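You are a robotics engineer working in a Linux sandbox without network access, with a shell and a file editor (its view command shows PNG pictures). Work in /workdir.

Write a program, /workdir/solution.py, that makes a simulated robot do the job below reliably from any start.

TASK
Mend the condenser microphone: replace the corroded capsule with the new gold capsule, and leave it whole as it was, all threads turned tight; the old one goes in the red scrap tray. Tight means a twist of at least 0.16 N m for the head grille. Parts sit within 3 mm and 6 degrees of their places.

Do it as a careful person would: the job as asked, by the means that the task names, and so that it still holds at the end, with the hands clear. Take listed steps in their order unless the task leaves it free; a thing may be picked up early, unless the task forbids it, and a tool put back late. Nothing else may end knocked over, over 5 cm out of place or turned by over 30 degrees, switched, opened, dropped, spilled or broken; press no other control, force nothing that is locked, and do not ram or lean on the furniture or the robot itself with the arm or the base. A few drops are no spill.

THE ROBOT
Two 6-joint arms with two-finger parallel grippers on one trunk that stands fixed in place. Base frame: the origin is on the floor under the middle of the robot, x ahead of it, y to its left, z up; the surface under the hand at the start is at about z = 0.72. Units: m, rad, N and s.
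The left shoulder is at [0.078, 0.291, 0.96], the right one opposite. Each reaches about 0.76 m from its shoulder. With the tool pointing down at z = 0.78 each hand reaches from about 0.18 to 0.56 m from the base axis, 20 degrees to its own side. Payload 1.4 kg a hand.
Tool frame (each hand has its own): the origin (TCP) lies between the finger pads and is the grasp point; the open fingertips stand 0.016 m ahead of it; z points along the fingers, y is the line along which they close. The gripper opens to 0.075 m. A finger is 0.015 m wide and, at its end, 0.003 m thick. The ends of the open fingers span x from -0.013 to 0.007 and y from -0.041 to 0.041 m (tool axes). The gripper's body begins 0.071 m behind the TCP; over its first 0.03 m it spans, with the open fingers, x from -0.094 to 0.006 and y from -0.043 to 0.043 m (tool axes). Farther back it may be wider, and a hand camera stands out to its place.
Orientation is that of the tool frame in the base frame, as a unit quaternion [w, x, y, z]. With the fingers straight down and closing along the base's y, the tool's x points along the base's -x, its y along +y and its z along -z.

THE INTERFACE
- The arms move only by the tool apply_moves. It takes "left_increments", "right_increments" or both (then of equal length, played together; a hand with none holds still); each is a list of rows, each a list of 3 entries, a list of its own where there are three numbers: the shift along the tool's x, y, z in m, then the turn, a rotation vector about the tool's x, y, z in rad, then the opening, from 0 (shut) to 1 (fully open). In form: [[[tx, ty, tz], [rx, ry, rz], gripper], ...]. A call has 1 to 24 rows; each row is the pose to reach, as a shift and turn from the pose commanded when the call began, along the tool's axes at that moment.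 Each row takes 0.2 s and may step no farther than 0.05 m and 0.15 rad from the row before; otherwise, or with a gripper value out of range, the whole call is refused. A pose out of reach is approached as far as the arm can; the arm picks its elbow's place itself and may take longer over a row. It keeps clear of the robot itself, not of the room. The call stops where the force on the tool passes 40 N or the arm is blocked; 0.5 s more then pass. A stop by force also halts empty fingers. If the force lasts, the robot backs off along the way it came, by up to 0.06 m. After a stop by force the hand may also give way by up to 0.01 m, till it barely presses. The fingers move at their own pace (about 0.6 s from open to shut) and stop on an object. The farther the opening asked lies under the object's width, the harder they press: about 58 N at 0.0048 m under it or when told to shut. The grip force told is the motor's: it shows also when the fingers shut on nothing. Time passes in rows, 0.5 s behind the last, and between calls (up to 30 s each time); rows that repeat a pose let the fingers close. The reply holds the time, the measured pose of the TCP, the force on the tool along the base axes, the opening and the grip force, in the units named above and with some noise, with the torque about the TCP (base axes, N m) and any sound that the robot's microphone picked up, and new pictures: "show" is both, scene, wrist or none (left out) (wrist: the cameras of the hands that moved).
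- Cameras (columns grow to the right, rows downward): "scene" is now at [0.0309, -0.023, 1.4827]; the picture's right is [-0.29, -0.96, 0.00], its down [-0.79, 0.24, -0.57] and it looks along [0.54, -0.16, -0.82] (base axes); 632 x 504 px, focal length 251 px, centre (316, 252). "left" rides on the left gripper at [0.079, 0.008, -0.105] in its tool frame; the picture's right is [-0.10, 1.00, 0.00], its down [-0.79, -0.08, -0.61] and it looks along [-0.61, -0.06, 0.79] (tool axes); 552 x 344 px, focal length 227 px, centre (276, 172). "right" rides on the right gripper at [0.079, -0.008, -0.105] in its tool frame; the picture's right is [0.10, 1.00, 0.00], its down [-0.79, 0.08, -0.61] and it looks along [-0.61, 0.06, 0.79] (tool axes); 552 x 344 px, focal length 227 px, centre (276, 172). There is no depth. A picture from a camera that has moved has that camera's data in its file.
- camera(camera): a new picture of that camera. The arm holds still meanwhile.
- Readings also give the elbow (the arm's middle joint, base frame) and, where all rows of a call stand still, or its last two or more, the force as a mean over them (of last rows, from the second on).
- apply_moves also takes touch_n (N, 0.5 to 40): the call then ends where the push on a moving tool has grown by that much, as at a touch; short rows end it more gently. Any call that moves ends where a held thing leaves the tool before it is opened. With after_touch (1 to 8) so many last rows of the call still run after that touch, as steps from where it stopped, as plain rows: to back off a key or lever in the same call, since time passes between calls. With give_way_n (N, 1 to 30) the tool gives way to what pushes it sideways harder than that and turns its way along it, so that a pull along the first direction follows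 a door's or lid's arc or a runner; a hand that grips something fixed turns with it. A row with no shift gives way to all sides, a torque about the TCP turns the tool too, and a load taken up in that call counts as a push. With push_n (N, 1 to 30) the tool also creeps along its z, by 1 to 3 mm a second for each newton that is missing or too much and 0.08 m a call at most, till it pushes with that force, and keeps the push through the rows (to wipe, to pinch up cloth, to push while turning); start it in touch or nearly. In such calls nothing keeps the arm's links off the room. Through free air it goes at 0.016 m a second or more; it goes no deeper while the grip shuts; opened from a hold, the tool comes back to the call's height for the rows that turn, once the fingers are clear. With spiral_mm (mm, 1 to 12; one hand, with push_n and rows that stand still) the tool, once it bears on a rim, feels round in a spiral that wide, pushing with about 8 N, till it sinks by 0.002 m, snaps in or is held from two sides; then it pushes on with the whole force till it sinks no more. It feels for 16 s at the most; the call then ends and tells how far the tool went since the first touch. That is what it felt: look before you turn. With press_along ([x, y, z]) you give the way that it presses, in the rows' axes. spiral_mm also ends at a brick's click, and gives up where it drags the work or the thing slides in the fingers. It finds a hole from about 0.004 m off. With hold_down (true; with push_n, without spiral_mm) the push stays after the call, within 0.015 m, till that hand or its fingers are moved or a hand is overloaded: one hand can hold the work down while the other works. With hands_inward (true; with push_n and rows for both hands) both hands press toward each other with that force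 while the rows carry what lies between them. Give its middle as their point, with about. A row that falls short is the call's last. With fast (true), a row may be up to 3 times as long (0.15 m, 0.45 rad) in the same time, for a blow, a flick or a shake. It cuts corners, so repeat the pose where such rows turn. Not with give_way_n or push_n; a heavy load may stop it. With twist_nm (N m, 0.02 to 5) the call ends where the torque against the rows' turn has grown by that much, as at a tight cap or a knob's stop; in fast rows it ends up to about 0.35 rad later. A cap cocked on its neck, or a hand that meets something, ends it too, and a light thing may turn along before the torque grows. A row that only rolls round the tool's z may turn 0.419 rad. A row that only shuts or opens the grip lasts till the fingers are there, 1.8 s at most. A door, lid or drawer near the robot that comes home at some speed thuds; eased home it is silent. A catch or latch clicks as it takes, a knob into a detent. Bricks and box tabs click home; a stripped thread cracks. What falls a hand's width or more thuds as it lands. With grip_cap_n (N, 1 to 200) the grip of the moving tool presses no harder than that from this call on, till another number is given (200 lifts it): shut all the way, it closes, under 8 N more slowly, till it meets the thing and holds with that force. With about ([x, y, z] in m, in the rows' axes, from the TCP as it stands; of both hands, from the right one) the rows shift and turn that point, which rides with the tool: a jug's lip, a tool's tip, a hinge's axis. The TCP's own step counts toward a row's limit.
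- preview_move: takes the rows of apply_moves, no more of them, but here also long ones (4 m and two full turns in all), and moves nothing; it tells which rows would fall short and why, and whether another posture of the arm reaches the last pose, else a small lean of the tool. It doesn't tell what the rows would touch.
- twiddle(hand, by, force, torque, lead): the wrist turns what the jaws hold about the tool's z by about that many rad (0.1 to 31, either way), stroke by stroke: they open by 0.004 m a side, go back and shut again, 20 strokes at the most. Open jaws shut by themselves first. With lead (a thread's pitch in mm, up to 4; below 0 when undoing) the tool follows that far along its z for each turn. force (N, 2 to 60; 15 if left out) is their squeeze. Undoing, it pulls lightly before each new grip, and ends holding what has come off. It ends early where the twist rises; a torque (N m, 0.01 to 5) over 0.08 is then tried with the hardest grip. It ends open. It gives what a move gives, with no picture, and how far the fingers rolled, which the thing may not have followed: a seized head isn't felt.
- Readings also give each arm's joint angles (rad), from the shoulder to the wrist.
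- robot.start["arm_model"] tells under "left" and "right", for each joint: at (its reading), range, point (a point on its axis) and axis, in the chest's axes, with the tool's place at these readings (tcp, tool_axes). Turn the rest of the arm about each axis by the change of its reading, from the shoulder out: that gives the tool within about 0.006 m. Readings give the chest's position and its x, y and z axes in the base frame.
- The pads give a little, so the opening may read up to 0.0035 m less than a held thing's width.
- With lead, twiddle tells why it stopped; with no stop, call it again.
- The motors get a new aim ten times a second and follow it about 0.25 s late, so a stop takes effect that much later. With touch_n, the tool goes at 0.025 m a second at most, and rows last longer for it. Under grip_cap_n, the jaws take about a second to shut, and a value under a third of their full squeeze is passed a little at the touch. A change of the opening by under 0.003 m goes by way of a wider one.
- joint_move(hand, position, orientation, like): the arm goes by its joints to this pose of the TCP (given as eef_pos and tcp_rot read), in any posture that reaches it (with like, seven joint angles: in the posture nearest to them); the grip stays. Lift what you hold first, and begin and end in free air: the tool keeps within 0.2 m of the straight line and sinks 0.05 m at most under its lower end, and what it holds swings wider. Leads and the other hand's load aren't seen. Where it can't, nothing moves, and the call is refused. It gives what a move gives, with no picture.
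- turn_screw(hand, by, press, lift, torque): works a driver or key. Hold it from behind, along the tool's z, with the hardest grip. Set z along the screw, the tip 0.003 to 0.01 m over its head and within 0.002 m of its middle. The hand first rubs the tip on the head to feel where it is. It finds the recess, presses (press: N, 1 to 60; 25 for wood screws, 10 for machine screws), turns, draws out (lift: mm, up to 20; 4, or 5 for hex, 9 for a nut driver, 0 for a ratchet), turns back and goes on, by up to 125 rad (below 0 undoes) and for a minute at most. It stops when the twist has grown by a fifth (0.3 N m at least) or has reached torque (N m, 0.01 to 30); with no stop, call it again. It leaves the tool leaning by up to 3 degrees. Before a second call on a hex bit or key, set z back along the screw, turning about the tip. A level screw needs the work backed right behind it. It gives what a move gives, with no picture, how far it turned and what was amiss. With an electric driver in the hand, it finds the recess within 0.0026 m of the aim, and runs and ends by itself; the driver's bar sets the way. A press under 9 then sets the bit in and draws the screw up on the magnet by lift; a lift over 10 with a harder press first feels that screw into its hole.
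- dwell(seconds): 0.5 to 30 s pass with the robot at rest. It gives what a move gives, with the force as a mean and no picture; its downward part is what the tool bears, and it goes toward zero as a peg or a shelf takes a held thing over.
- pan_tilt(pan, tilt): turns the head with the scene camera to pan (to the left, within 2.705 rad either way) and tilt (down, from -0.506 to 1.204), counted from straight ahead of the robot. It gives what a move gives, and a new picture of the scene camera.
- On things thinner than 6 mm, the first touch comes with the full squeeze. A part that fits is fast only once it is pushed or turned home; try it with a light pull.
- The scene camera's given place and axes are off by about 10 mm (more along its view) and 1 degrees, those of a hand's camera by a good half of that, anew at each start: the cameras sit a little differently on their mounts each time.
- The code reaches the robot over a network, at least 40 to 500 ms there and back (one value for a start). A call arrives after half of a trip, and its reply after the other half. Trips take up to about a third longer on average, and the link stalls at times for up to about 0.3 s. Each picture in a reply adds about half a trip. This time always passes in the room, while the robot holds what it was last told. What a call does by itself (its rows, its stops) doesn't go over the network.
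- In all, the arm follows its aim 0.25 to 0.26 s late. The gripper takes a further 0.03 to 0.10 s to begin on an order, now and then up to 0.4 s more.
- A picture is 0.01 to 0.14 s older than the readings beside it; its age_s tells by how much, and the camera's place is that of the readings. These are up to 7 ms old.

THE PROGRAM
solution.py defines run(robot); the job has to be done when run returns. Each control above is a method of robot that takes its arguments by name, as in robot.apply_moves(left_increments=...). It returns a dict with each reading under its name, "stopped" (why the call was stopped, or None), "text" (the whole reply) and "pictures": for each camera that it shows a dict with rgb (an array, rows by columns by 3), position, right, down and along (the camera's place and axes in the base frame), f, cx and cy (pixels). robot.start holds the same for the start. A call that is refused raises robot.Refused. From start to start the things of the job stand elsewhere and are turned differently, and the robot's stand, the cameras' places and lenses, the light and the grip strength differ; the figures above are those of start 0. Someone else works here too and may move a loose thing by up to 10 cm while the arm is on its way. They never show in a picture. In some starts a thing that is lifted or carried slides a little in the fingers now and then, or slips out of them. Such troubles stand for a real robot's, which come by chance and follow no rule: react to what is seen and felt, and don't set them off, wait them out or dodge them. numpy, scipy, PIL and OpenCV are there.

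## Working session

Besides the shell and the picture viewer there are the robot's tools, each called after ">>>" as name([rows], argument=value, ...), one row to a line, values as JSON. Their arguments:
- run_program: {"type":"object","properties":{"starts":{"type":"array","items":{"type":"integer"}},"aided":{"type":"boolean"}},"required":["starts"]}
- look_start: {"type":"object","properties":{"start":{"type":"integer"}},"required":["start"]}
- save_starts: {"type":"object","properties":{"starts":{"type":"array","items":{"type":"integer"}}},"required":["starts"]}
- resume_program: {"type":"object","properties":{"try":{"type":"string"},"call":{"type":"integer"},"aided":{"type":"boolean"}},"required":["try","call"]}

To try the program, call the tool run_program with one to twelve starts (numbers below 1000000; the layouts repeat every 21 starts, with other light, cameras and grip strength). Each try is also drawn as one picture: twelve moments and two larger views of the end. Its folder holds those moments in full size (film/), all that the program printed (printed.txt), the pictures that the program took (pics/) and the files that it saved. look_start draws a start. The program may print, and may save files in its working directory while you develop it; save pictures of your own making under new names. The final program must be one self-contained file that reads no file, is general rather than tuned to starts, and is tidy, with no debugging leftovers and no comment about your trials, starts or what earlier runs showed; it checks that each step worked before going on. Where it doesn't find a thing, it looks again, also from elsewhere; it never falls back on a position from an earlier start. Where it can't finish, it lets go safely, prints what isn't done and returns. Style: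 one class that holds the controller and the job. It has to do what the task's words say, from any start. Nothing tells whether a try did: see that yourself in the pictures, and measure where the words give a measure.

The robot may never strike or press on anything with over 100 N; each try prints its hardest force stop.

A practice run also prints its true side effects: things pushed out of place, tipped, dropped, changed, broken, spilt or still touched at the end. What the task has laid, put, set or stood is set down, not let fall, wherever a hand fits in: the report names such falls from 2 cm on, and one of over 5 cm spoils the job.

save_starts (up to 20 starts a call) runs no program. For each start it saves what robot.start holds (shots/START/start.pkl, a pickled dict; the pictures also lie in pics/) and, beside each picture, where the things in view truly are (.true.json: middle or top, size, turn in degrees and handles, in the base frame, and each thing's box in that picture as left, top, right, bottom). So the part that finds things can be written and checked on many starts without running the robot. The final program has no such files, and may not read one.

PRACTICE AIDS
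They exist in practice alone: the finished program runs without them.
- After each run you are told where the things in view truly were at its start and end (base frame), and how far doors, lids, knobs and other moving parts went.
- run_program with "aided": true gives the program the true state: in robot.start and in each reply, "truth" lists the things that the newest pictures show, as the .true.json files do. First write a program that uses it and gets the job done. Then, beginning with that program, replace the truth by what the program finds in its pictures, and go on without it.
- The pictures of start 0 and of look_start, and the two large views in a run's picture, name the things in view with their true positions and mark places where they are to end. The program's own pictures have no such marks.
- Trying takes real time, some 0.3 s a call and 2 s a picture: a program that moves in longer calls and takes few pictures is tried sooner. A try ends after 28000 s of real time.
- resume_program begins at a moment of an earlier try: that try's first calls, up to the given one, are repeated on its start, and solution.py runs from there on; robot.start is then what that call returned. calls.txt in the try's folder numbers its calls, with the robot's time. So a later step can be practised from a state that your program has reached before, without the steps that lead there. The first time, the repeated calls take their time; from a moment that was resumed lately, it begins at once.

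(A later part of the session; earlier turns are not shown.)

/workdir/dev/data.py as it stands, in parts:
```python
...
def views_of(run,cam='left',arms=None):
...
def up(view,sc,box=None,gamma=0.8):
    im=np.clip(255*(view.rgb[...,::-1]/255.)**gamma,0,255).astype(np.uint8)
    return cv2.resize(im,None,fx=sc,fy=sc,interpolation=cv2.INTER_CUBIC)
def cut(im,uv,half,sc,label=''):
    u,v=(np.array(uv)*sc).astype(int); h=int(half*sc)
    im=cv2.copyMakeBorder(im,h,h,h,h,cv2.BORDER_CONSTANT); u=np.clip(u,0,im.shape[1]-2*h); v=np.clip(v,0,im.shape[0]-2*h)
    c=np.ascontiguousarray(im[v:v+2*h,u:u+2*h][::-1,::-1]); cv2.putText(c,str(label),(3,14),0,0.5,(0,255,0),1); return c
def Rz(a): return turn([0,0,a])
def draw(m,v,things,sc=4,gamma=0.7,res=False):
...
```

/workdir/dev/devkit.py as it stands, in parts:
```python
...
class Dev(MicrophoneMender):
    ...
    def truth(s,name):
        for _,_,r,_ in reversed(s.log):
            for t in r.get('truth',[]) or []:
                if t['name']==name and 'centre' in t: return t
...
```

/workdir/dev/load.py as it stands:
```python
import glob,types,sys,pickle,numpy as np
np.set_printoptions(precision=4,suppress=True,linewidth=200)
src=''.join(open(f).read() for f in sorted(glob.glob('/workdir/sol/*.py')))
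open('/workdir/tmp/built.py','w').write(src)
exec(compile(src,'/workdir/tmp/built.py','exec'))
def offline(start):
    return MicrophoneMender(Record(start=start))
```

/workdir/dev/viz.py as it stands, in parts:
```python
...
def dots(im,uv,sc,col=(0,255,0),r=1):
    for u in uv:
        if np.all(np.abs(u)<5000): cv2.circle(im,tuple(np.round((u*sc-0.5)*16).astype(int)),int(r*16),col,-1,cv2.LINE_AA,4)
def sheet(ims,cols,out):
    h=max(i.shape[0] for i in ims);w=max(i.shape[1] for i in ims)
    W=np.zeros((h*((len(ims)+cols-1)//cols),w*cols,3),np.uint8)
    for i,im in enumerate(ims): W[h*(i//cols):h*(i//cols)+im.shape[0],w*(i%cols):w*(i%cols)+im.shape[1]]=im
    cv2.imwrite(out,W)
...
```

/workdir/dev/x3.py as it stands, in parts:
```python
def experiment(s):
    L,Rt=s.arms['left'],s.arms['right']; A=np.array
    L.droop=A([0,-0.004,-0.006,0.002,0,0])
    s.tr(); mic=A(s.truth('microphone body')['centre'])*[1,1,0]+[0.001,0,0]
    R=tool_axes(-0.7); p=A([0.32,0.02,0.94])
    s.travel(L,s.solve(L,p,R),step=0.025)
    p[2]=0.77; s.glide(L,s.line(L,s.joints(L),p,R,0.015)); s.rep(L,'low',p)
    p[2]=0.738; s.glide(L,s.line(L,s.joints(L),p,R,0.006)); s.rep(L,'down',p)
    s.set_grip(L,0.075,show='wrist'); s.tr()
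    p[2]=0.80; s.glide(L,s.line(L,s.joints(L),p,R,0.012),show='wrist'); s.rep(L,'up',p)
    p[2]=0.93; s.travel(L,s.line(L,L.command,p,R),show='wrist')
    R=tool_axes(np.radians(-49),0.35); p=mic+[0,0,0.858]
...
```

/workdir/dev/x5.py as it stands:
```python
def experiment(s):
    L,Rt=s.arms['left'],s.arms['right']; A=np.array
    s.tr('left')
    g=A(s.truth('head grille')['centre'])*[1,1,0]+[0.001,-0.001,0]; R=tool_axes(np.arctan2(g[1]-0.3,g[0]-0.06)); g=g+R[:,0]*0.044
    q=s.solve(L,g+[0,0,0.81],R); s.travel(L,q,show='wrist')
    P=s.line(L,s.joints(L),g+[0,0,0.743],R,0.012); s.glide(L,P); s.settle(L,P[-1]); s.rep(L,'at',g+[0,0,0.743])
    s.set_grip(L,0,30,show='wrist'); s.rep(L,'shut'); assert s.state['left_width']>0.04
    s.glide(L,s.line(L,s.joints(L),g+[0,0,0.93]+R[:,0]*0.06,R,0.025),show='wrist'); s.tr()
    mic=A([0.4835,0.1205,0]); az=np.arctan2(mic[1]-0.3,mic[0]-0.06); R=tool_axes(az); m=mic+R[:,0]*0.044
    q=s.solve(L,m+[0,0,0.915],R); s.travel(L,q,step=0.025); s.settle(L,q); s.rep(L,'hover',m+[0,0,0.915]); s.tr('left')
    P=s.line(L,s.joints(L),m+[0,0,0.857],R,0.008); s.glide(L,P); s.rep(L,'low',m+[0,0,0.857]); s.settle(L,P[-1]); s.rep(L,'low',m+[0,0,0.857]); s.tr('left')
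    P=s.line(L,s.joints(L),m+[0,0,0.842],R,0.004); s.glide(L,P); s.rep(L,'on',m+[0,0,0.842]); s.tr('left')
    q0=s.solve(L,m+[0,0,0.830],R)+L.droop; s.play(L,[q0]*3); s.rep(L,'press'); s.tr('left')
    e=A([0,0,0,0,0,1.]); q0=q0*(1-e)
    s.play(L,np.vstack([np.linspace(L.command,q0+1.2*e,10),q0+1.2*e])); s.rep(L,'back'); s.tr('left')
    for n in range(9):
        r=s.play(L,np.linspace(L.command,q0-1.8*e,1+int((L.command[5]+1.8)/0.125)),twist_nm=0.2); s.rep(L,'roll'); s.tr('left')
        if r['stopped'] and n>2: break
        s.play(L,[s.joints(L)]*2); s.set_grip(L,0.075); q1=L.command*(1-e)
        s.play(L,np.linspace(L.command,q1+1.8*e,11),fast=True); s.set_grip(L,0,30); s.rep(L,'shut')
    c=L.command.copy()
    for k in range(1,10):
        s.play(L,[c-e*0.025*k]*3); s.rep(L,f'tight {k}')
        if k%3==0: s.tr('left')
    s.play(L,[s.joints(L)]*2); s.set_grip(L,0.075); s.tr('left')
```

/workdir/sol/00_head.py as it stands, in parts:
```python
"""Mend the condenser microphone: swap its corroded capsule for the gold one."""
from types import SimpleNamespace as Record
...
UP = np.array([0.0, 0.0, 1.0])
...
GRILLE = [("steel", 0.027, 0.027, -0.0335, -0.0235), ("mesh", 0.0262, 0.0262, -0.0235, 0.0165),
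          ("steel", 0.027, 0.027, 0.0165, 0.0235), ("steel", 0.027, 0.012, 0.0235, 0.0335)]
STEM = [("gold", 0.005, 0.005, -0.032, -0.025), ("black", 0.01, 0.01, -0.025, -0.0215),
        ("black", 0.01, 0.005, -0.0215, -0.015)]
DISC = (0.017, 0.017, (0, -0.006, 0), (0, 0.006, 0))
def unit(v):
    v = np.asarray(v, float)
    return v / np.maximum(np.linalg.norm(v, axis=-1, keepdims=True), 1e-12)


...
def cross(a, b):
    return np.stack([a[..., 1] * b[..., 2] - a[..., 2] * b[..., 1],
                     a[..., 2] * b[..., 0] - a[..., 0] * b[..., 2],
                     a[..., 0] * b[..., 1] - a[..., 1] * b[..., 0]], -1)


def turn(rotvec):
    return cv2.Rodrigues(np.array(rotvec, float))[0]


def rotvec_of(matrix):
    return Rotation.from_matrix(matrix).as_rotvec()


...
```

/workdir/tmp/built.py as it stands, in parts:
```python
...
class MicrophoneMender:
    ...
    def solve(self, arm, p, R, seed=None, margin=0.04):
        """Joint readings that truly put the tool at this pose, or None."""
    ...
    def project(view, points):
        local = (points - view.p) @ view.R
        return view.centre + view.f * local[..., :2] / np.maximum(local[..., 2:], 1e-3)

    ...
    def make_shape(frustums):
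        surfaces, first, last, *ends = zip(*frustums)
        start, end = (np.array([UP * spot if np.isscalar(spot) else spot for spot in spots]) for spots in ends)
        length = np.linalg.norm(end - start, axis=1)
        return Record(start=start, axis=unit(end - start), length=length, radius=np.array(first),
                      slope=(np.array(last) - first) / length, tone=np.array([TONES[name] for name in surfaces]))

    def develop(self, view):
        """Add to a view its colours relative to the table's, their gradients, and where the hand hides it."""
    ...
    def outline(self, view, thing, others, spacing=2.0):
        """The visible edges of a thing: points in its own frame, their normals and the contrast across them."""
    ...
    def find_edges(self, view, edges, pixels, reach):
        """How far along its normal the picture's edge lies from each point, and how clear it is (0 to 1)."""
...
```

View /workdir/tmp/m.png

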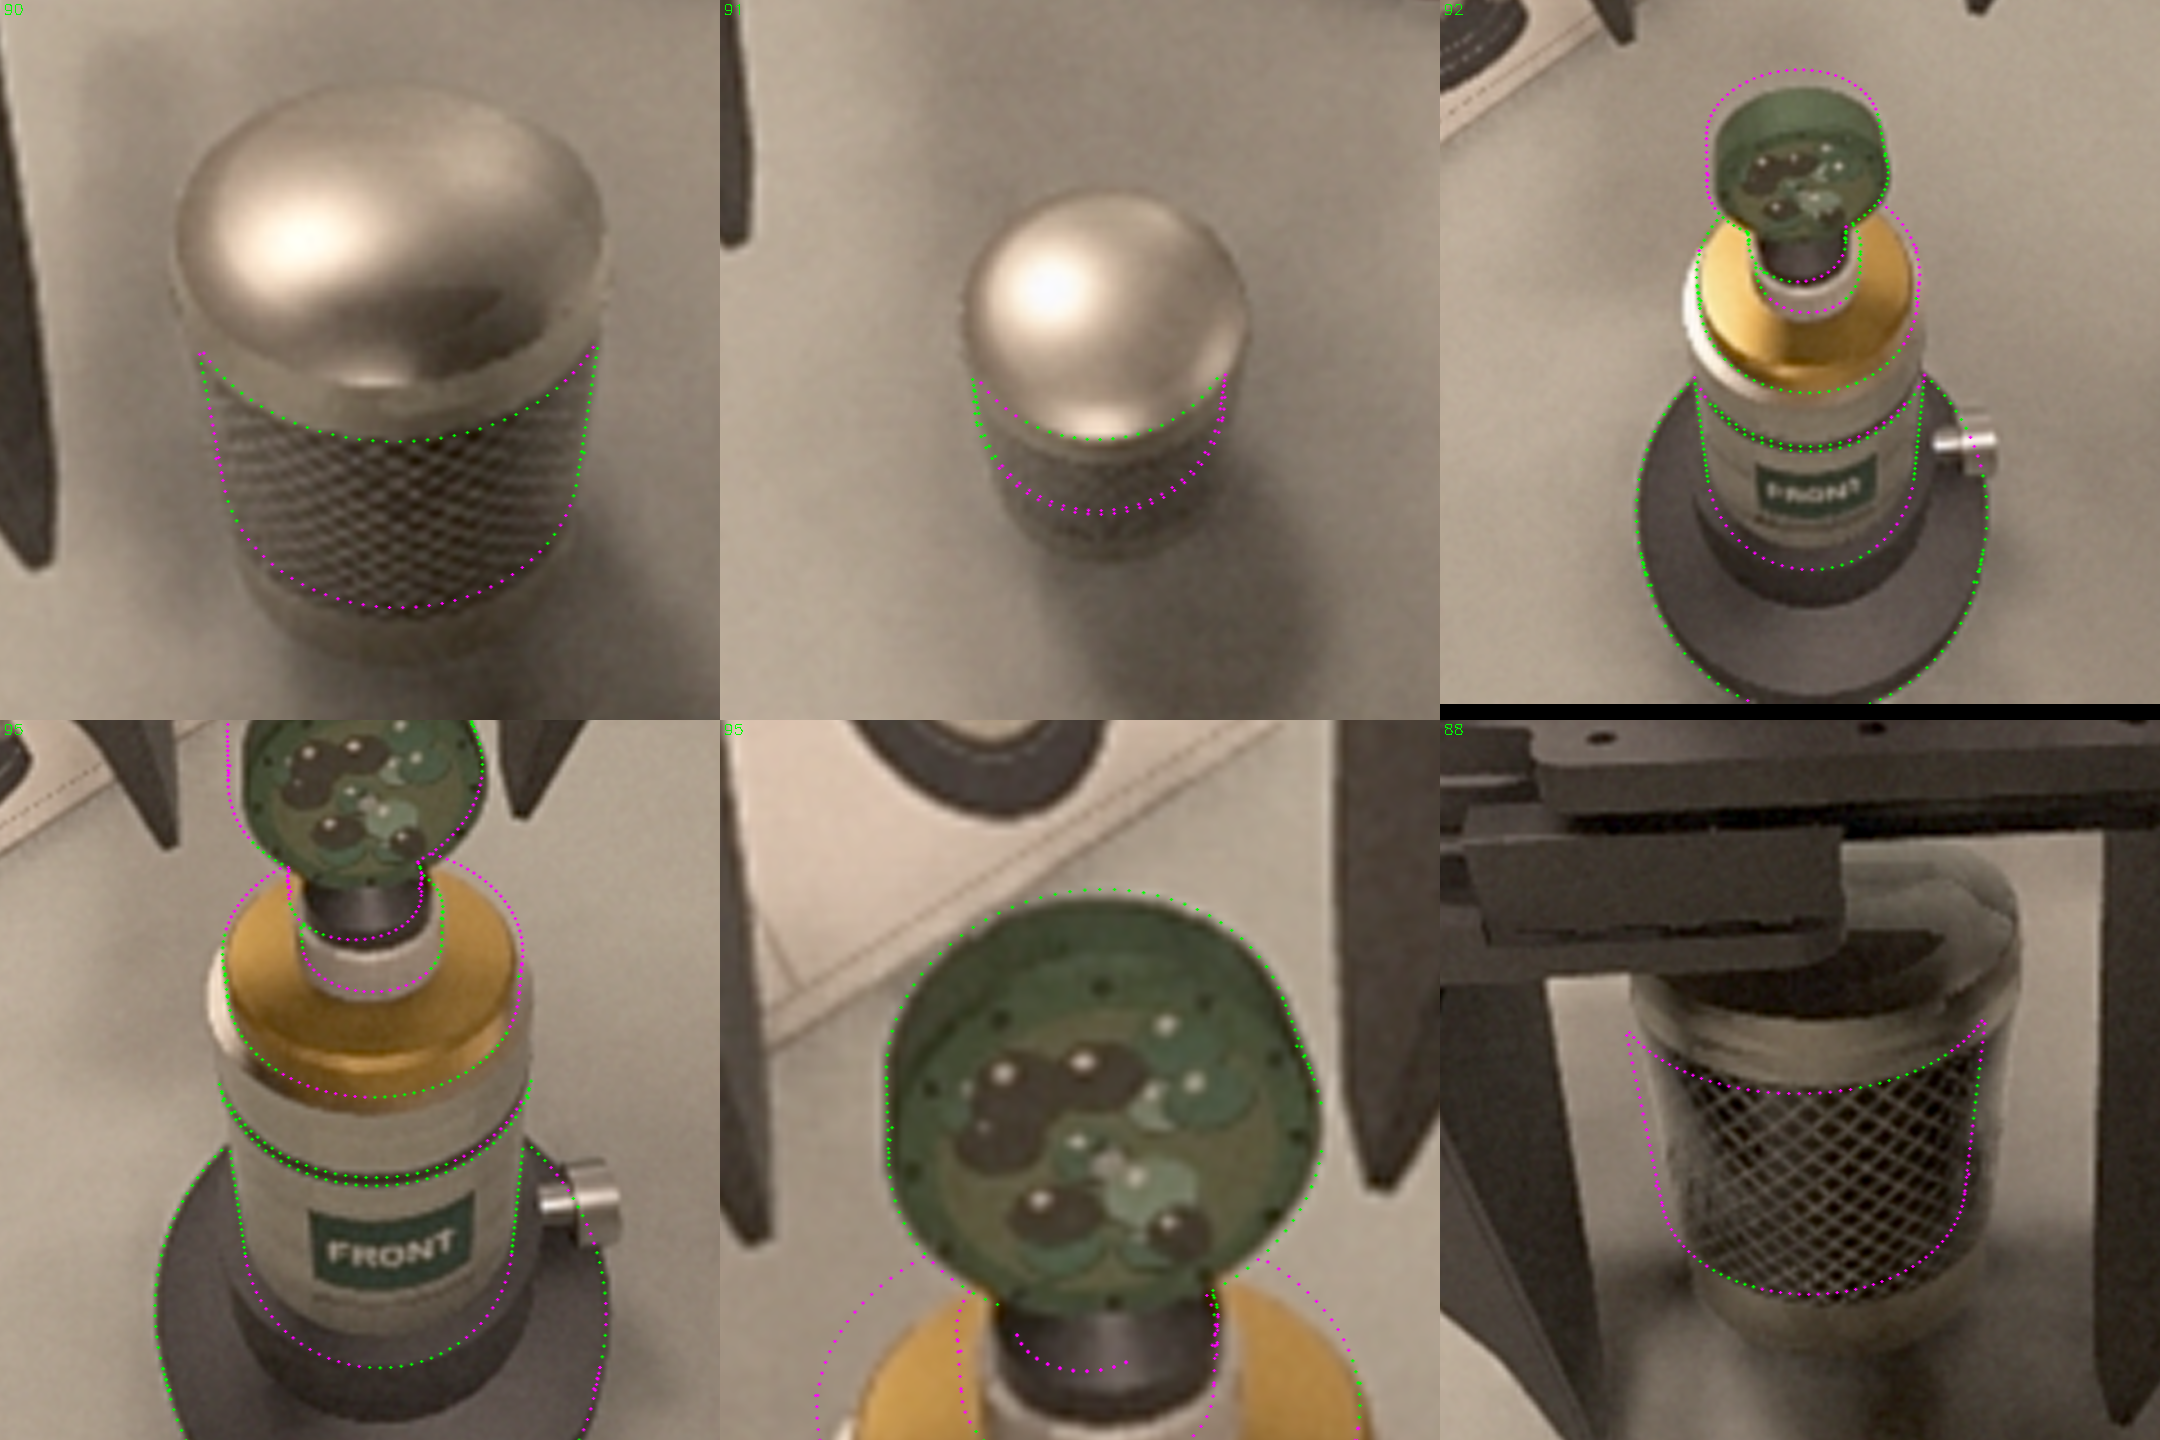

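```bash
cd /workdir; cat > dev/dims.py <<'E'
from data import *
from scipy.sparse import lil_matrix
def param(shape,pts):
    best=None
    o=pts[:,None]-shape.start; s=(o*shape.axis).sum(2); rad=o-s[...,None]*shape.axis; rho=np.linalg.norm(rad,axis=2)
    d=np.abs(rho-(shape.radius+shape.slope*np.clip(s,0,shape.length)))+np.abs(s-np.clip(s,0,shape.length))
    k=d.argmin(1); i=np.arange(len(pts))
    return k,s[i,k]/shape.length[k],unit(rad[i,k])
def place(shape,k,f,d):
    s=f*shape.length[k]
    return shape.start[k]+s[:,None]*shape.axis[k]+(shape.radius[k]+shape.slope[k]*s)[:,None]*d
def fitdims(build,P,sig,cases,reaches=(6,4,3,2,2),verbose=True):
    """cases: list of Record(m,views,p,R,slack,others)"""
    names=list(P); P=dict(P); P0=dict(P)
    for c in cases: c.p0,c.R0=c.p.copy(),c.R.copy()
    for reach in reaches:
        m=cases[0].m; shape=m.make_shape(build(**P)); alts=[m.make_shape(build(**{**P,n:P[n]+1e-4})) for n in names]
        n=len(names); N=n+6*len(cases); H=np.zeros((N,N)); g=np.zeros(N); allm=[]
        for i,nm in enumerate(names): H[i,i]=sig.get(nm,0.003)**-2; g[i]=H[i,i]*(P0[nm]-P[nm])
        for ci,c in enumerate(cases):
            t=Record(shape=shape,p=c.p,R=c.R); idx=np.r_[np.arange(n),n+6*ci+np.arange(6)]
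            H[idx[n:],idx[n:]]+=np.array(c.slack)**-2.; g[idx[n:]]+=np.array(c.slack)**-2.*np.r_[c.p0-c.p,rotvec_of(c.R0@c.R.T)]
            for v in c.views:
                e=c.m.outline(v,t,c.others)
                if not len(e.points): continue
                px=m.project(v,t.p+e.points@t.R.T); off,cl=m.find_edges(v,e,px,reach)
                arms=e.points@t.R.T; local=(t.p+arms-v.p)@v.R; flat=(local[:,:2]/local[:,2:]*e.normals).sum(1)
                bs=v.f/local[:,2:]*np.c_[e.normals,-flat]@v.R.T
                k,f,d=param(shape,e.points); b=place(shape,k,f,d)
                J=np.c_[np.array([(((place(a,k,f,d)-b)@t.R.T)*bs).sum(1)/1e-4 for a in alts]).T,bs,cross(arms,bs)]
                w=e.weight*cl/(1+(off/(0.45*reach))**2)**2
                H[np.ix_(idx,idx)]+=J.T@(J*w[:,None]); g[idx]+=J.T@(w*off); allm+=list(np.abs(off[cl>0.5]))
        st=np.linalg.solve(H,g); sd=np.sqrt(np.diag(np.linalg.inv(H)))
        for i,nm in enumerate(names): P[nm]+=st[i]
        for ci,c in enumerate(cases): x=st[n+6*ci:n+6*ci+6]; c.p=c.p+x[:3]; c.R=turn(x[3:])@c.R
    if verbose: print('median miss',np.median(allm).round(3),' '.join(f'{k}={v*1000:.2f}({sd[i]*1000:.2f})' for i,(k,v) in enumerate(P.items())))
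    return P
E
cat > tmp/o.py <<'E'
import sys,time; sys.path.insert(0,'dev')
from dims import *
def body(rb,hb,rc,hc,r,z1,z2,hs,rg,rg2,hg,rs,ht,rh):
    return [("black",rb,rb,0.0,hb),("black",rc,rc,hb,hc),("steel",r,r,hc,hs),("black",r+.0002,r+.0002,z1,z2),("gold",rg,rg,hs,hg-0.0012),("gold",rg,rg2,hg-0.0012,hg),("white",rs,rs,hg,ht),("hole",rh,rh,ht,ht+1e-4)]
P=dict(rb=.046,hb=.012,rc=.031,hc=.037,r=.0265,z1=.0815,z2=.0835,hs=.097,rg=.0228,rg2=.0216,hg=.105,rs=.011,ht=.113,rh=.006)
cases=[];ims=[]
for run in ('010','012','013','014','015','016'):
    m,V=views_of(run+'_start2')
    for n,v in V.items():
        if n<3: continue
        m.develop(v); oth=[]
        for nm,sh,dz in (('head grille',GRILLE,0),('corroded capsule',STEM+[('green',)+DISC],0.0075)):
            if nm in v.truth:
                t=v.truth[nm]; oth.append(Record(shape=m.make_shape(sh),p=np.array(t['centre'])+[0.0005,-0.001,dz],R=Rz(np.radians(t['yaw']))))
        if 'microphone body' in v.truth and len(oth)==2 or run=='010' and 'microphone body' in v.truth:
            cases.append(Record(m=m,views=[v],p=np.array([0.4835,0.122,0.72]),R=np.eye(3),slack=[.0015]*3+[.003]*3,others=oth,n=n))
print(len(cases))
P=fitdims(body,P,dict(rb=0.0001),cases)
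for c in cases: print(c.n,((c.p-c.p0)*1000).round(1),(rotvec_of(c.R)*57.3).round(2))
for c in cases[::len(cases)//12][:12]:
    v=c.views[0]; t=Record(shape=m.make_shape(body(**P)),p=c.p,R=c.R); h=80 if c.n>15 else 45
    im=up(v,280/h); e=m.outline(v,t,c.others); px=m.project(v,t.p+e.points@t.R.T); off,cl=m.find_edges(v,e,px,2); ok=(cl>.5)&(abs(off)<.7)
    viz.dots(im,px[ok],280/h); viz.dots(im,px[~ok],280/h,(255,0,255))
    ims.append(cut(im,m.project(v,t.p+0.06*UP),h,280/h,c.n))
viz.sheet(ims,4,'tmp/m.png')
E
python tmp/o.py
```

```text
88
median miss 0.193 rb=45.91(0.04) hb=10.85(0.15) rc=30.22(0.10) hc=38.11(0.13) r=26.06(0.03) z1=79.81(0.11) z2=83.57(0.11) hs=95.54(0.12) rg=22.71(0.03) rg2=22.14(0.05) hg=102.52(0.11) rs=11.33(0.03) ht=110.34(0.13) rh=6.43(0.05)
3 [-3.4 -0.1 -2.9] [-0.05 -0.02  0.  ]
4 [-2.4 -1.3 -1.9] [-0.02 -0.01 -0.  ]
5 [-2.8  3.8 -1.1] [0.01 0.   0.  ]
6 [-0.1  1.8  0.1] [-0.03  0.01  0.  ]
7 [-2.9 -0.5 -1.2] [-0.12  0.14  0.  ]
8 [-2.9 -0.8 -0.9] [-0.04 -0.05  0.  ]
9 [-2.2 -0.6 -1.9] [-0.07 -0.03 -0.  ]
10 [-0.8  2.5 -1.5] [-0.05 -0.03 -0.  ]
11 [-1.7  1.  -1.9] [-0.15  0.15  0.  ]
12 [-1.3 -0.5 -0.6] [-0.11  0.08 -0.  ]
13 [-3.4 -0.8 -1.1] [-0.04  0.02  0.  ]
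14 [-1.9 -0.8 -1. ] [-0.04  0.01 -0.  ]
15 [-3.  -0.  -3.4] [-0.05  0.01  0.  ]
19 [-3.   0.2 -0.3] [-0.05  0.14 -0.  ]
20 [-3.3 -0.1 -0.5] [-0.05  0.15  0.  ]
21 [-2.9 -0.6 -0.1] [-0.07  0.14 -0.  ]
23 [-3.3 -0.3 -0.5] [-0.19  0.23 -0.  ]
24 [-3.2  0.1 -0.6] [-0.22  0.25 -0.  ]
25 [-2.8  0.6 -0.4] [-0.22  0.25 -0.  ]
29 [-5.3 -0.9 -2. ] [-0.04  0.35  0.  ]
72 [-3.4  2.7 -0.7] [0.09 0.29 0.  ]
80 [-4.5  1.1  1. ] [-0.14  0.3   0.  ]
82 [-2.3 -0.8 -1.9] [-0.14  0.06  0.  ]
88 [-1.7 -1.1 -2.3] [ 0.01  0.03 -0.  ]
91 [-5.8  0.1 -0.9] [ 0.05  0.18 -0.  ]
92 [-2.3 -1.2  0.3] [-0.32  0.38 -0.  ]
93 [-3.4 -2.2 -0.3] [-0.44  0.49 -0.  ]
95 [-3.  -1.3 -0. ] [-0.44  0.5  -0.  ]
96 [-2.8 -1.3 -0. ] [-0.39  0.46 -0.  ]
102 [-2.8 -1.2  0.8] [-0.39  0.41 -0.  ]
104 [-2.9 -0.   0.4] [-0.39  0.49 -0.  ]
109 [-3.3 -1.6  0.1] [-0.37  0.47 -0.  ]
111 [-3.1 -1.5 -0.4] [-0.45  0.51 -0.  ]
115 [ 0.8 -2.8 -2.5] [-0.03  0.05 -0.  ]
123 [-3.1 -1.4  0.3] [-0.41  0.49 -0.  ]
125 [-3.2 -1.4 -0.3] [-0.38  0.51 -0.  ]
129 [-3.5 -1.2 -1.4] [-0.41  0.53 -0.  ]
136 [-2.9 -1.   0.3] [-0.41  0.48 -0.  ]
138 [-3.  -1.6 -0.4] [-0.42  0.47 -0.  ]
142 [-3.  -0.9 -1.3] [-0.44  0.56 -0.  ]
104 [-2.5  0.4  0.4] [-0.34  0.42 -0.  ]
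112 [-2.7 -1.2 -0.8] [-0.38  0.41 -0.  ]
122 [-3.3 -1.5 -1.2] [-0.44  0.52 -0.  ]
131 [-2.7 -1.1 -1. ] [-0.39  0.46 -0.  ]
139 [-3.1 -1.5 -1.3] [-0.39  0.46 -0.  ]
149 [-3.3 -2.1 -0.5] [-0.38  0.46 -0.  ]
157 [-3.3 -1.1 -0.6] [-0.41  0.52 -0.  ]
165 [-3.  -1.2 -0.4] [-0.41  0.5  -0.  ]
112 [-3.2 -1.3 -1.1] [-0.38  0.46 -0.  ]
118 [-4.2 -0.6 -1.3] [ 0.05  0.06 -0.  ]
123 [-4.3 -0.5 -1.3] [-0.06 -0.11  0.  ]
124 [-4.7 -0.8 -1.1] [-0.02  0.14  0.  ]
130 [-3.1  0.4  0.3] [-0.16  0.2   0.  ]
133 [-2.7  0.7  0.1] [-0.26  0.27 -0.  ]
135 [-2.5  0.4 -0.7] [-0.19  0.17  0.  ]
137 [-2.5  0.5 -1.2] [-0.18  0.18  0.  ]
139 [-2.6  1.1 -1.5] [0.04 0.12 0.  ]
142 [-4.5 -2.7 -1.7] [-0.08  0.34  0.  ]
149 [-3.6 -0.2  0.5] [ 0.03 -0.05 -0.  ]
156 [-4.6  1.4 -1.8] [ 0.02  0.39 -0.  ]
163 [-4.4  1.3 -1.4] [ 0.    0.36 -0.  ]
170 [-4.3  1.2 -1.1] [0.02 0.33 0.  ]
177 [-4.4  1.2 -1.5] [-0.    0.35 -0.  ]
184 [-4.6  0.9 -1.4] [0.02 0.34 0.  ]
191 [-4.6  0.8 -1.5] [ 0.    0.34 -0.  ]
198 [-4.9  1.  -1.6] [0.04 0.35 0.  ]
206 [-3.2  2.5 -0.5] [0.02 0.34 0.  ]
210 [-3.4  1.9 -0.5] [0.06 0.32 0.  ]
214 [-3.5  2.2 -0.9] [0.05 0.37 0.  ]
217 [-3.5  1.9 -1. ] [0.07 0.43 0.  ]
118 [-4.4 -0.2 -1.3] [ 0.06  0.06 -0.  ]
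119 [-4.5 -0.3 -1.2] [ 0.08  0.06 -0.  ]
120 [-4.1 -0.4 -2. ] [ 0.02 -0.04  0.  ]
123 [-2.4 -0.7 -2.7] [ 0.02 -0.03 -0.  ]
124 [-4.7 -1.1 -0.7] [0.05 0.16 0.  ]
130 [-4.1 -0.1  0.3] [-0.16  0.19  0.  ]
133 [-2.9  0.3  0.3] [-0.18  0.21  0.  ]
135 [-3.  -0.3 -0.4] [-0.16  0.2  -0.  ]
137 [-2.9 -0.2 -0.7] [-0.16  0.19  0.  ]
139 [-4.  -0.6 -0.5] [-0.05  0.25  0.  ]
142 [-4.4  1.4 -1.7] [-0.02  0.41  0.  ]
148 [-2.9  2.7 -0.3] [-0.03  0.09 -0.  ]
154 [-3.2  2.1 -0.6] [0.02 0.18 0.  ]
160 [-3.3  2.1 -0.7] [0.02 0.04 0.  ]
164 [-2.9  1.7 -0.7] [0.01 0.03 0.  ]
168 [-3.4  1.6 -0.9] [0.01 0.01 0.  ]
172 [-3.2  1.  -0.9] [-0.01  0.01  0.  ]
175 [-3.6  1.8 -0.9] [0.11 0.31 0.  ]
```

View /workdir/tmp/m.png

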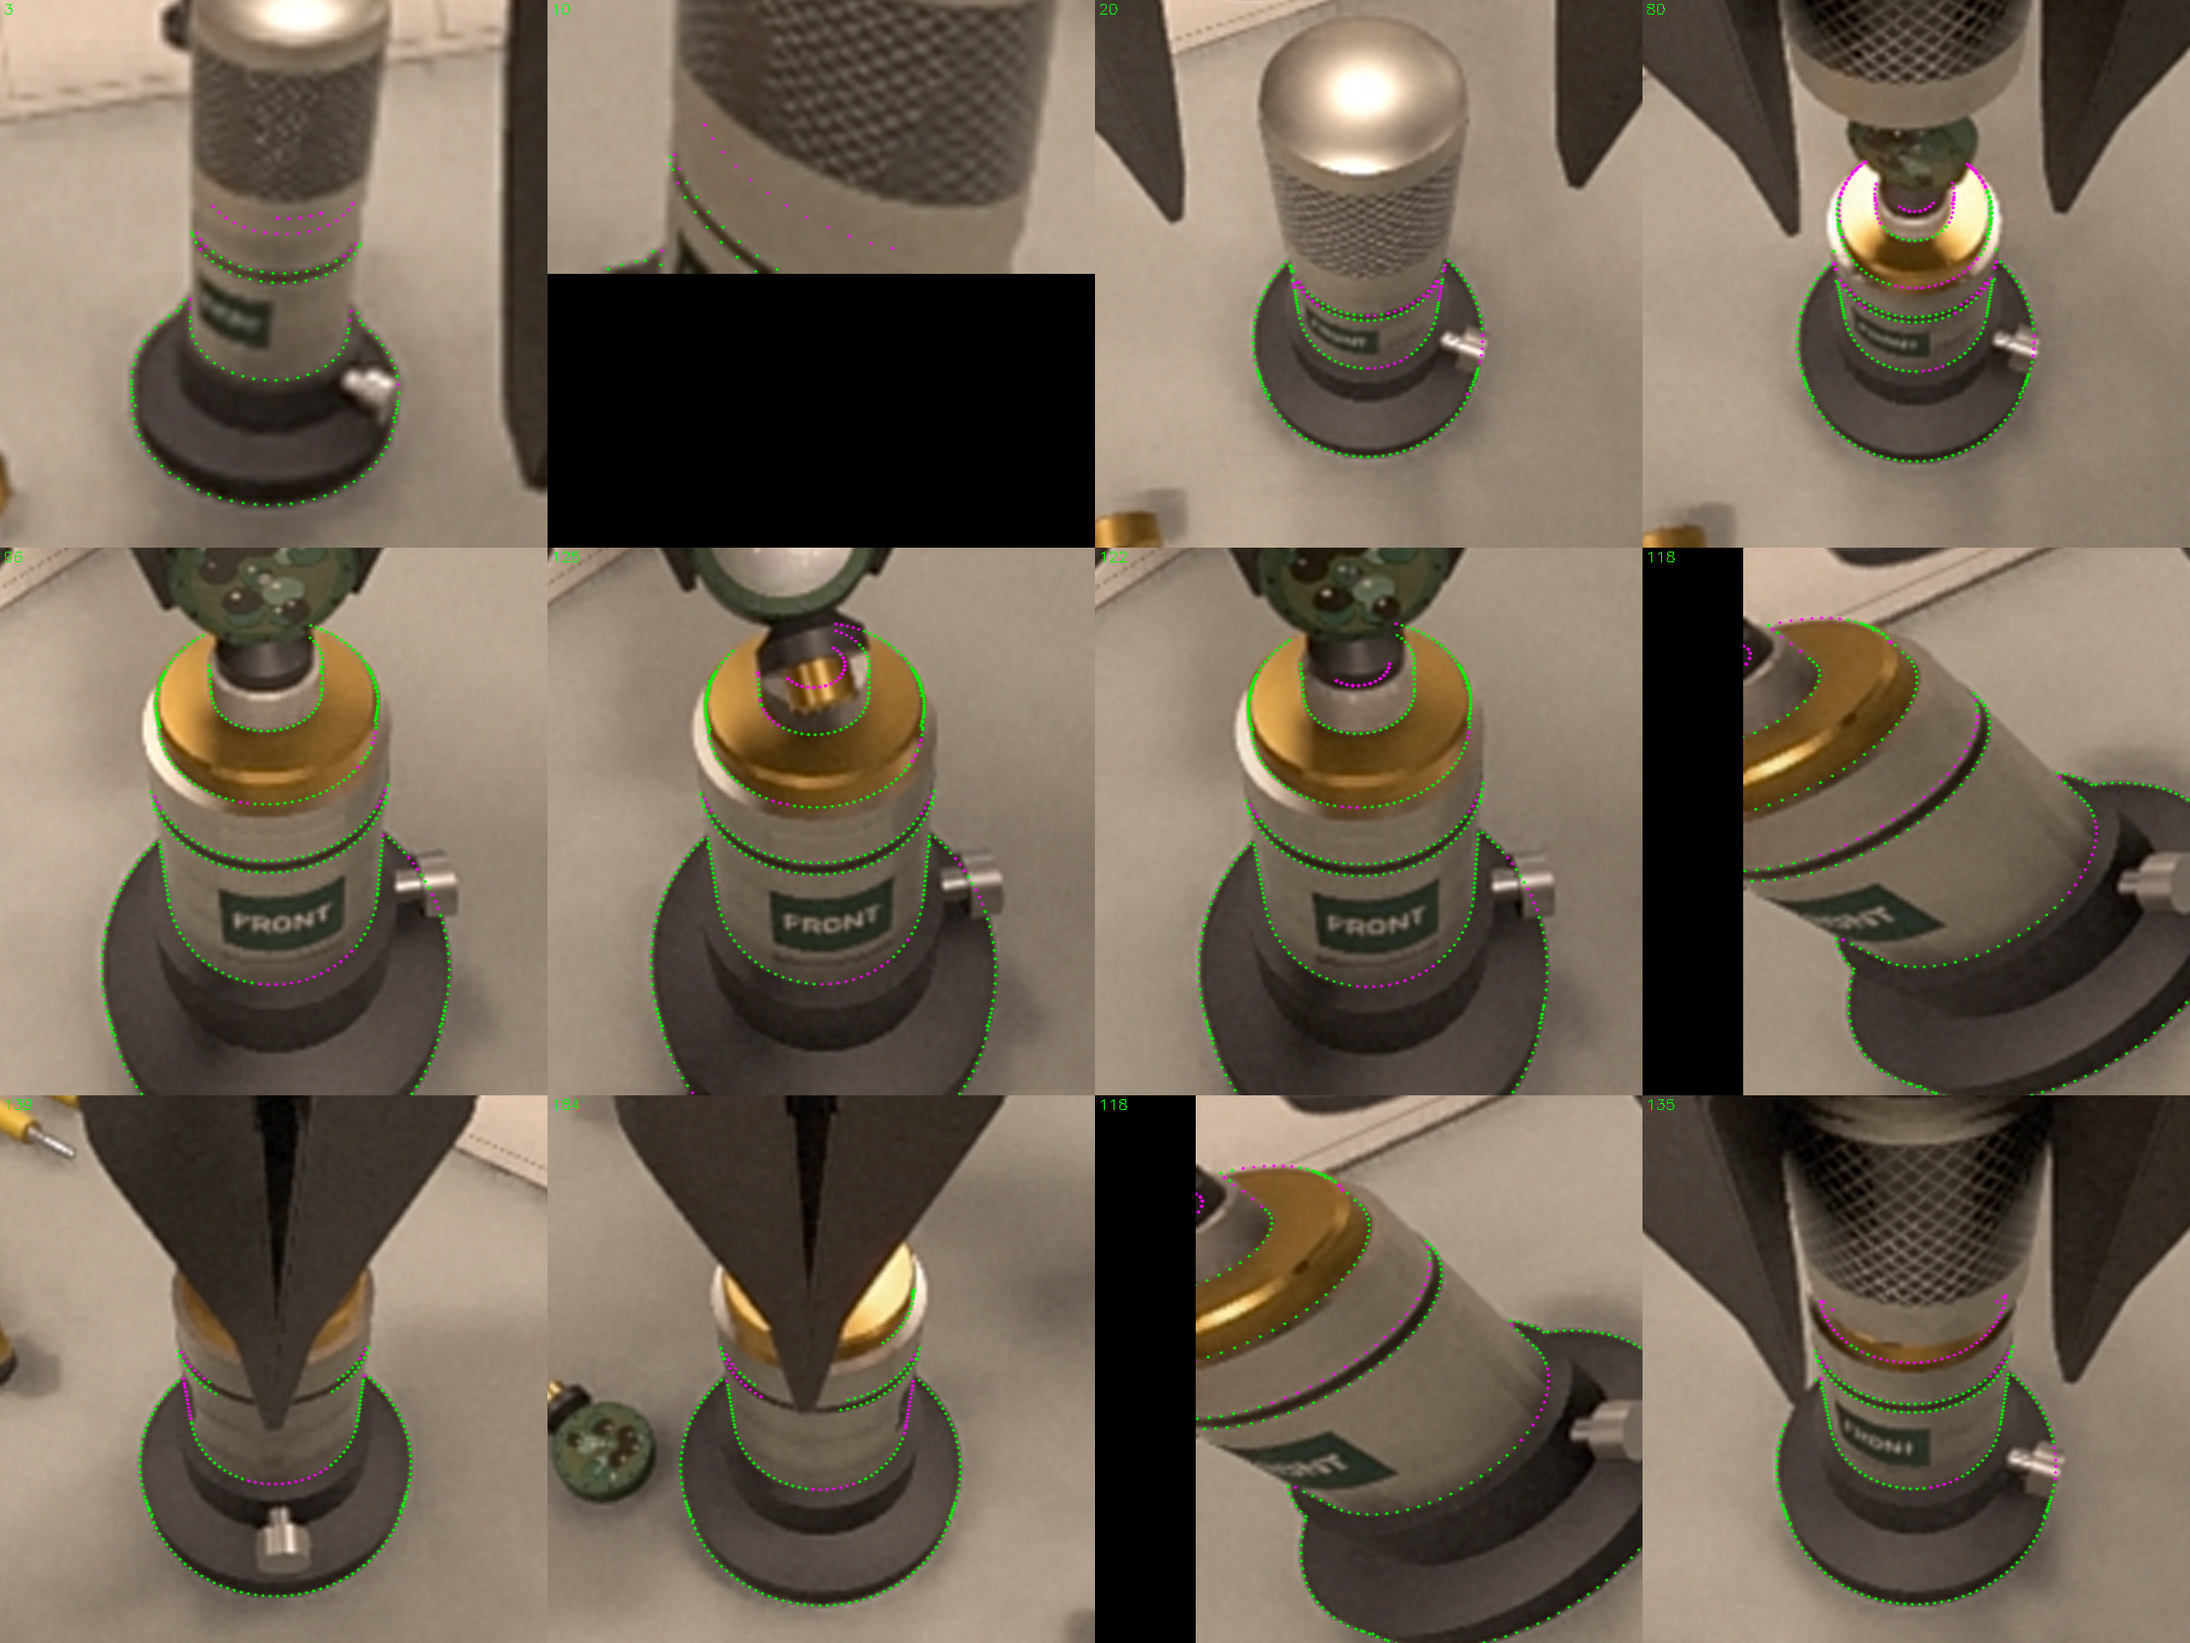

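```bash
cd /workdir; cat > tmp/o.py <<'E'
import sys,time; sys.path.insert(0,'dev')
from dims import *
def body(rb,h0,hb,rc,hc,r,z1,z2,hs,rg,rg2,hg,rs,ht,rh):
    return [("black",rb,rb,h0,hb),("black",rc,rc,hb,hc),("steel",r,r,hc,hs),("black",r+.0002,r+.0002,z1,z2),("gold",rg,rg,hs,hg-0.0012),("gold",rg,rg2,hg-0.0012,hg),("white",rs,rs,hg,ht),("hole",rh,rh,ht,ht+1e-4)]
P=dict(rb=.046,h0=0.002,hb=.013,rc=.0302,hc=.04,r=.026,z1=.0825,z2=.086,hs=.098,rg=.0227,rg2=.022,hg=.105,rs=.0113,ht=.113,rh=.0064)
cases=[];ims=[];D={}
for run in ('010','012','013','014','015','016'):
    m,V=views_of(run+'_start2'); D[run]=(m,V)
    for n,v in V.items():
        if n<3: continue
        m.develop(v); oth=[]
        for nm,sh,dz in (('head grille',GRILLE,0),('corroded capsule',STEM+[('green',)+DISC],0.0075)):
            if nm in v.truth:
                t=v.truth[nm]; oth.append(Record(shape=m.make_shape(sh),p=np.array(t['centre'])+[-0.0025,-0.001,dz-0.003],R=Rz(np.radians(t['yaw']))))
        if 'microphone body' in v.truth and len(oth)==2 or run=='010' and 'microphone body' in v.truth:
            cases.append(Record(m=m,views=[v],p=np.array([0.4805,0.122,0.7175]),R=np.eye(3),slack=[.002]*3+[.008]*3,others=oth,n=n,run=run))
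P=fitdims(body,P,dict(rb=0.0001,ht=0.00002),cases)
for c in cases[::6]: print(c.n,((c.p-c.p0)*1000).round(1),(rotvec_of(c.R)*57.3).round(2))
bs=m.make_shape(body(**P))
def cap(rp,z0,z1,rc,z2,rc2,z3,rd,t): return [("gold",rp,rp,z0,z1),("black",rc,rc,z1,z2),("black",rc,rc2,z2,z3),("green",rd,rd,(0,-t,0),(0,t,0))]
C=dict(rp=.005,z0=-.032,z1=-.025,rc=.01,z2=-.0215,rc2=.005,z3=-.015,rd=.017,t=.0055)
cc=[]
for c in cases:
    v=c.views[0]; t=v.truth.get('corroded capsule')
    if t is None or (c.run=='013' and c.n>111) or t['tilt']>3 or c.run=='016' and c.n>124 or c.n<88: continue
    cc.append(Record(m=c.m,views=[v],p=np.array(t['centre'])-[.483,.123,.72]+c.p+[0,0,0.0085],R=Rz(np.radians(t['yaw'])),slack=[.001]*3+[.02]*3,others=[Record(shape=bs,p=c.p,R=c.R)],n=c.n,mic=c))
C=fitdims(cap,C,dict(rd=0.00005),cc)
for c in cc: print(c.n,((c.p-c.mic.p)@c.mic.R*1000).round(1),(rotvec_of(c.R@c.R0.T)*57.3).round(1),c.views[0].truth['corroded capsule']['centre'])
for c in cc[::max(1,len(cc)//12)][:12]:
    v=c.views[0]; t=Record(shape=m.make_shape(cap(**C)),p=c.p,R=c.R); h=50
    ims.append(cut(draw(m,v,[t]+c.others,250/h),m.project(v,t.p-0.01*UP),h,250/h,c.n))
viz.sheet(ims,4,'tmp/m.png')
E
python tmp/o.py
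```

```text
median miss 0.132 rb=45.76(0.05) h0=2.35(0.19) hb=13.84(0.19) rc=30.20(0.10) hc=40.71(0.15) r=26.00(0.03) z1=82.35(0.11) z2=86.07(0.11) hs=98.05(0.10) rg=22.66(0.03) rg2=22.26(0.05) hg=104.89(0.09) rs=11.28(0.03) ht=113.00(0.02) rh=6.46(0.05)
3 [-1.4  0.2 -2. ] [-0.25 -0.02  0.  ]
9 [-0.5 -0.6 -1. ] [-0.18  0.04 -0.  ]
15 [-0.9  0.5 -2.8] [-0.24  0.16 -0.  ]
25 [-0.2  0.6 -0.3] [-0.35  0.46  0.  ]
91 [-3.7  0.  -0.5] [ 0.04  0.52 -0.  ]
104 [-0.3  0.   0.7] [-0.5   0.62 -0.  ]
129 [-0.8 -1.1 -1.2] [-0.47  0.66 -0.  ]
122 [-0.7 -1.4 -0.9] [-0.52  0.65 -0.  ]
112 [-0.5 -1.2 -0.8] [-0.45  0.56 -0.  ]
135 [ 0.1  0.4 -0.6] [-0.28  0.39 -0.  ]
163 [-1.5  1.5 -0.8] [-0.15  0.81  0.  ]
206 [-0.4  2.4 -0.6] [0.05 0.57 0.  ]
120 [-1.9 -0.7 -1.2] [ 0.17 -0.07 -0.  ]
137 [-0.4 -0.1 -0.5] [-0.19  0.48  0.  ]
164 [-0.2  1.5 -0.4] [0.01 0.19 0.  ]
median miss 0.155 rp=5.71(0.32) z0=-31.31(0.46) z1=-24.06(0.11) rc=9.68(0.03) z2=-20.99(0.18) rc2=5.28(2.59) z3=-14.81(2.80) rd=16.83(0.04) t=4.09(0.09)
88 [  1.   -0.  138.5] [0. 0. 0.] [0.483, 0.123, 0.85]
91 [ -0.7  -0.4 138.7] [0.7 0.2 1. ] [0.483, 0.123, 0.85]
92 [  0.2  -0.2 137.7] [ 0.1  0.2 -0.3] [0.483, 0.123, 0.85]
93 [  0.1  -0.3 137.5] [ 0.1  0.3 -0.1] [0.483, 0.123, 0.85]
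95 [  0.3  -0.4 137.3] [ 0.   0.9 -0.1] [0.483, 0.123, 0.85]
96 [ -0.1   0.  137.8] [-0.2  0.5 -0.2] [0.483, 0.123, 0.85]
102 [ -0.8   0.3 151.5] [-0.3  0.8  0.1] [0.483, 0.124, 0.864]
104 [ -7.    9.2 169. ] [-1.  -0.1  0.2] [0.477, 0.133, 0.882]
109 [  1.6   1.8 155.3] [-0.2 -0.1  0.1] [0.485, 0.125, 0.868]
111 [  2.2   1.6 144.9] [-0.2 -0.1  0.2] [0.486, 0.125, 0.858]
104 [ -9.    9.  167.6] [-0.4  0.2  0.3] [0.474, 0.132, 0.88]
112 [ -0.3   0.  137.8] [-0.2  0.1 -0.3] [0.483, 0.123, 0.85]
122 [ -0.1  -0.2 138.8] [ 0.2  0.3 -0.2] [0.483, 0.123, 0.851]
131 [ -0.2   0.1 137.8] [-0.2  0.1 -0.3] [0.483, 0.123, 0.85]
139 [ -2.8   2.6 145.3] [-0.1 -0.1  0.1] [0.481, 0.126, 0.858]
149 [ -0.1   0.2 137.9] [-0.3  0.5 -0.2] [0.483, 0.123, 0.85]
157 [  4.8   0.5 144.9] [-0.5 -1.   0.2] [0.488, 0.124, 0.858]
165 [ -0.3   0.1 138.1] [-0.1  0.4 -0.2] [0.483, 0.123, 0.85]
112 [ -0.3   0.1 137.8] [-0.3  0.1 -0.2] [0.483, 0.123, 0.85]
118 [ -0.8  -0.1 137.8] [-0.1  0.1  0. ] [0.483, 0.123, 0.85]
123 [  0.8  -0.1 138.5] [0. 0. 0.] [0.483, 0.123, 0.85]
124 [ -0.5  -0.4 138.9] [0.4 0.8 0.9] [0.483, 0.123, 0.85]
130 [ -0.5   0.1 138.5] [ 0.5 -0.5  0.2] [0.483, 0.123, 0.85]
133 [ -1.3  -0.9 138.5] [0. 0. 0.] [0.483, 0.123, 0.85]
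135 [ -0.9  -0.7 138.5] [0. 0. 0.] [0.483, 0.123, 0.85]
137 [ -1.   -0.6 138.5] [0. 0. 0.] [0.483, 0.123, 0.85]
139 [ -0.8   0.1 138.5] [0. 0. 0.] [0.483, 0.123, 0.85]
142 [ -1.   -1.  138.5] [0. 0. 0.] [0.484, 0.123, 0.85]
149 [ -1.2  -0.4 138.5] [0. 0. 0.] [0.484, 0.123, 0.85]
118 [ -0.8  -0.1 137.8] [-0.1  0.1  0. ] [0.483, 0.123, 0.85]
119 [ -0.8  -0.1 137.8] [-0.1  0.1  0. ] [0.483, 0.123, 0.85]
120 [  0.2   0.4 138.5] [0. 0. 0.] [0.483, 0.123, 0.85]
123 [  0.2   0.1 138.5] [0. 0. 0.] [0.483, 0.123, 0.85]
124 [ -0.6  -0.4 138.7] [0.6 0.8 1.6] [0.483, 0.123, 0.85]
```

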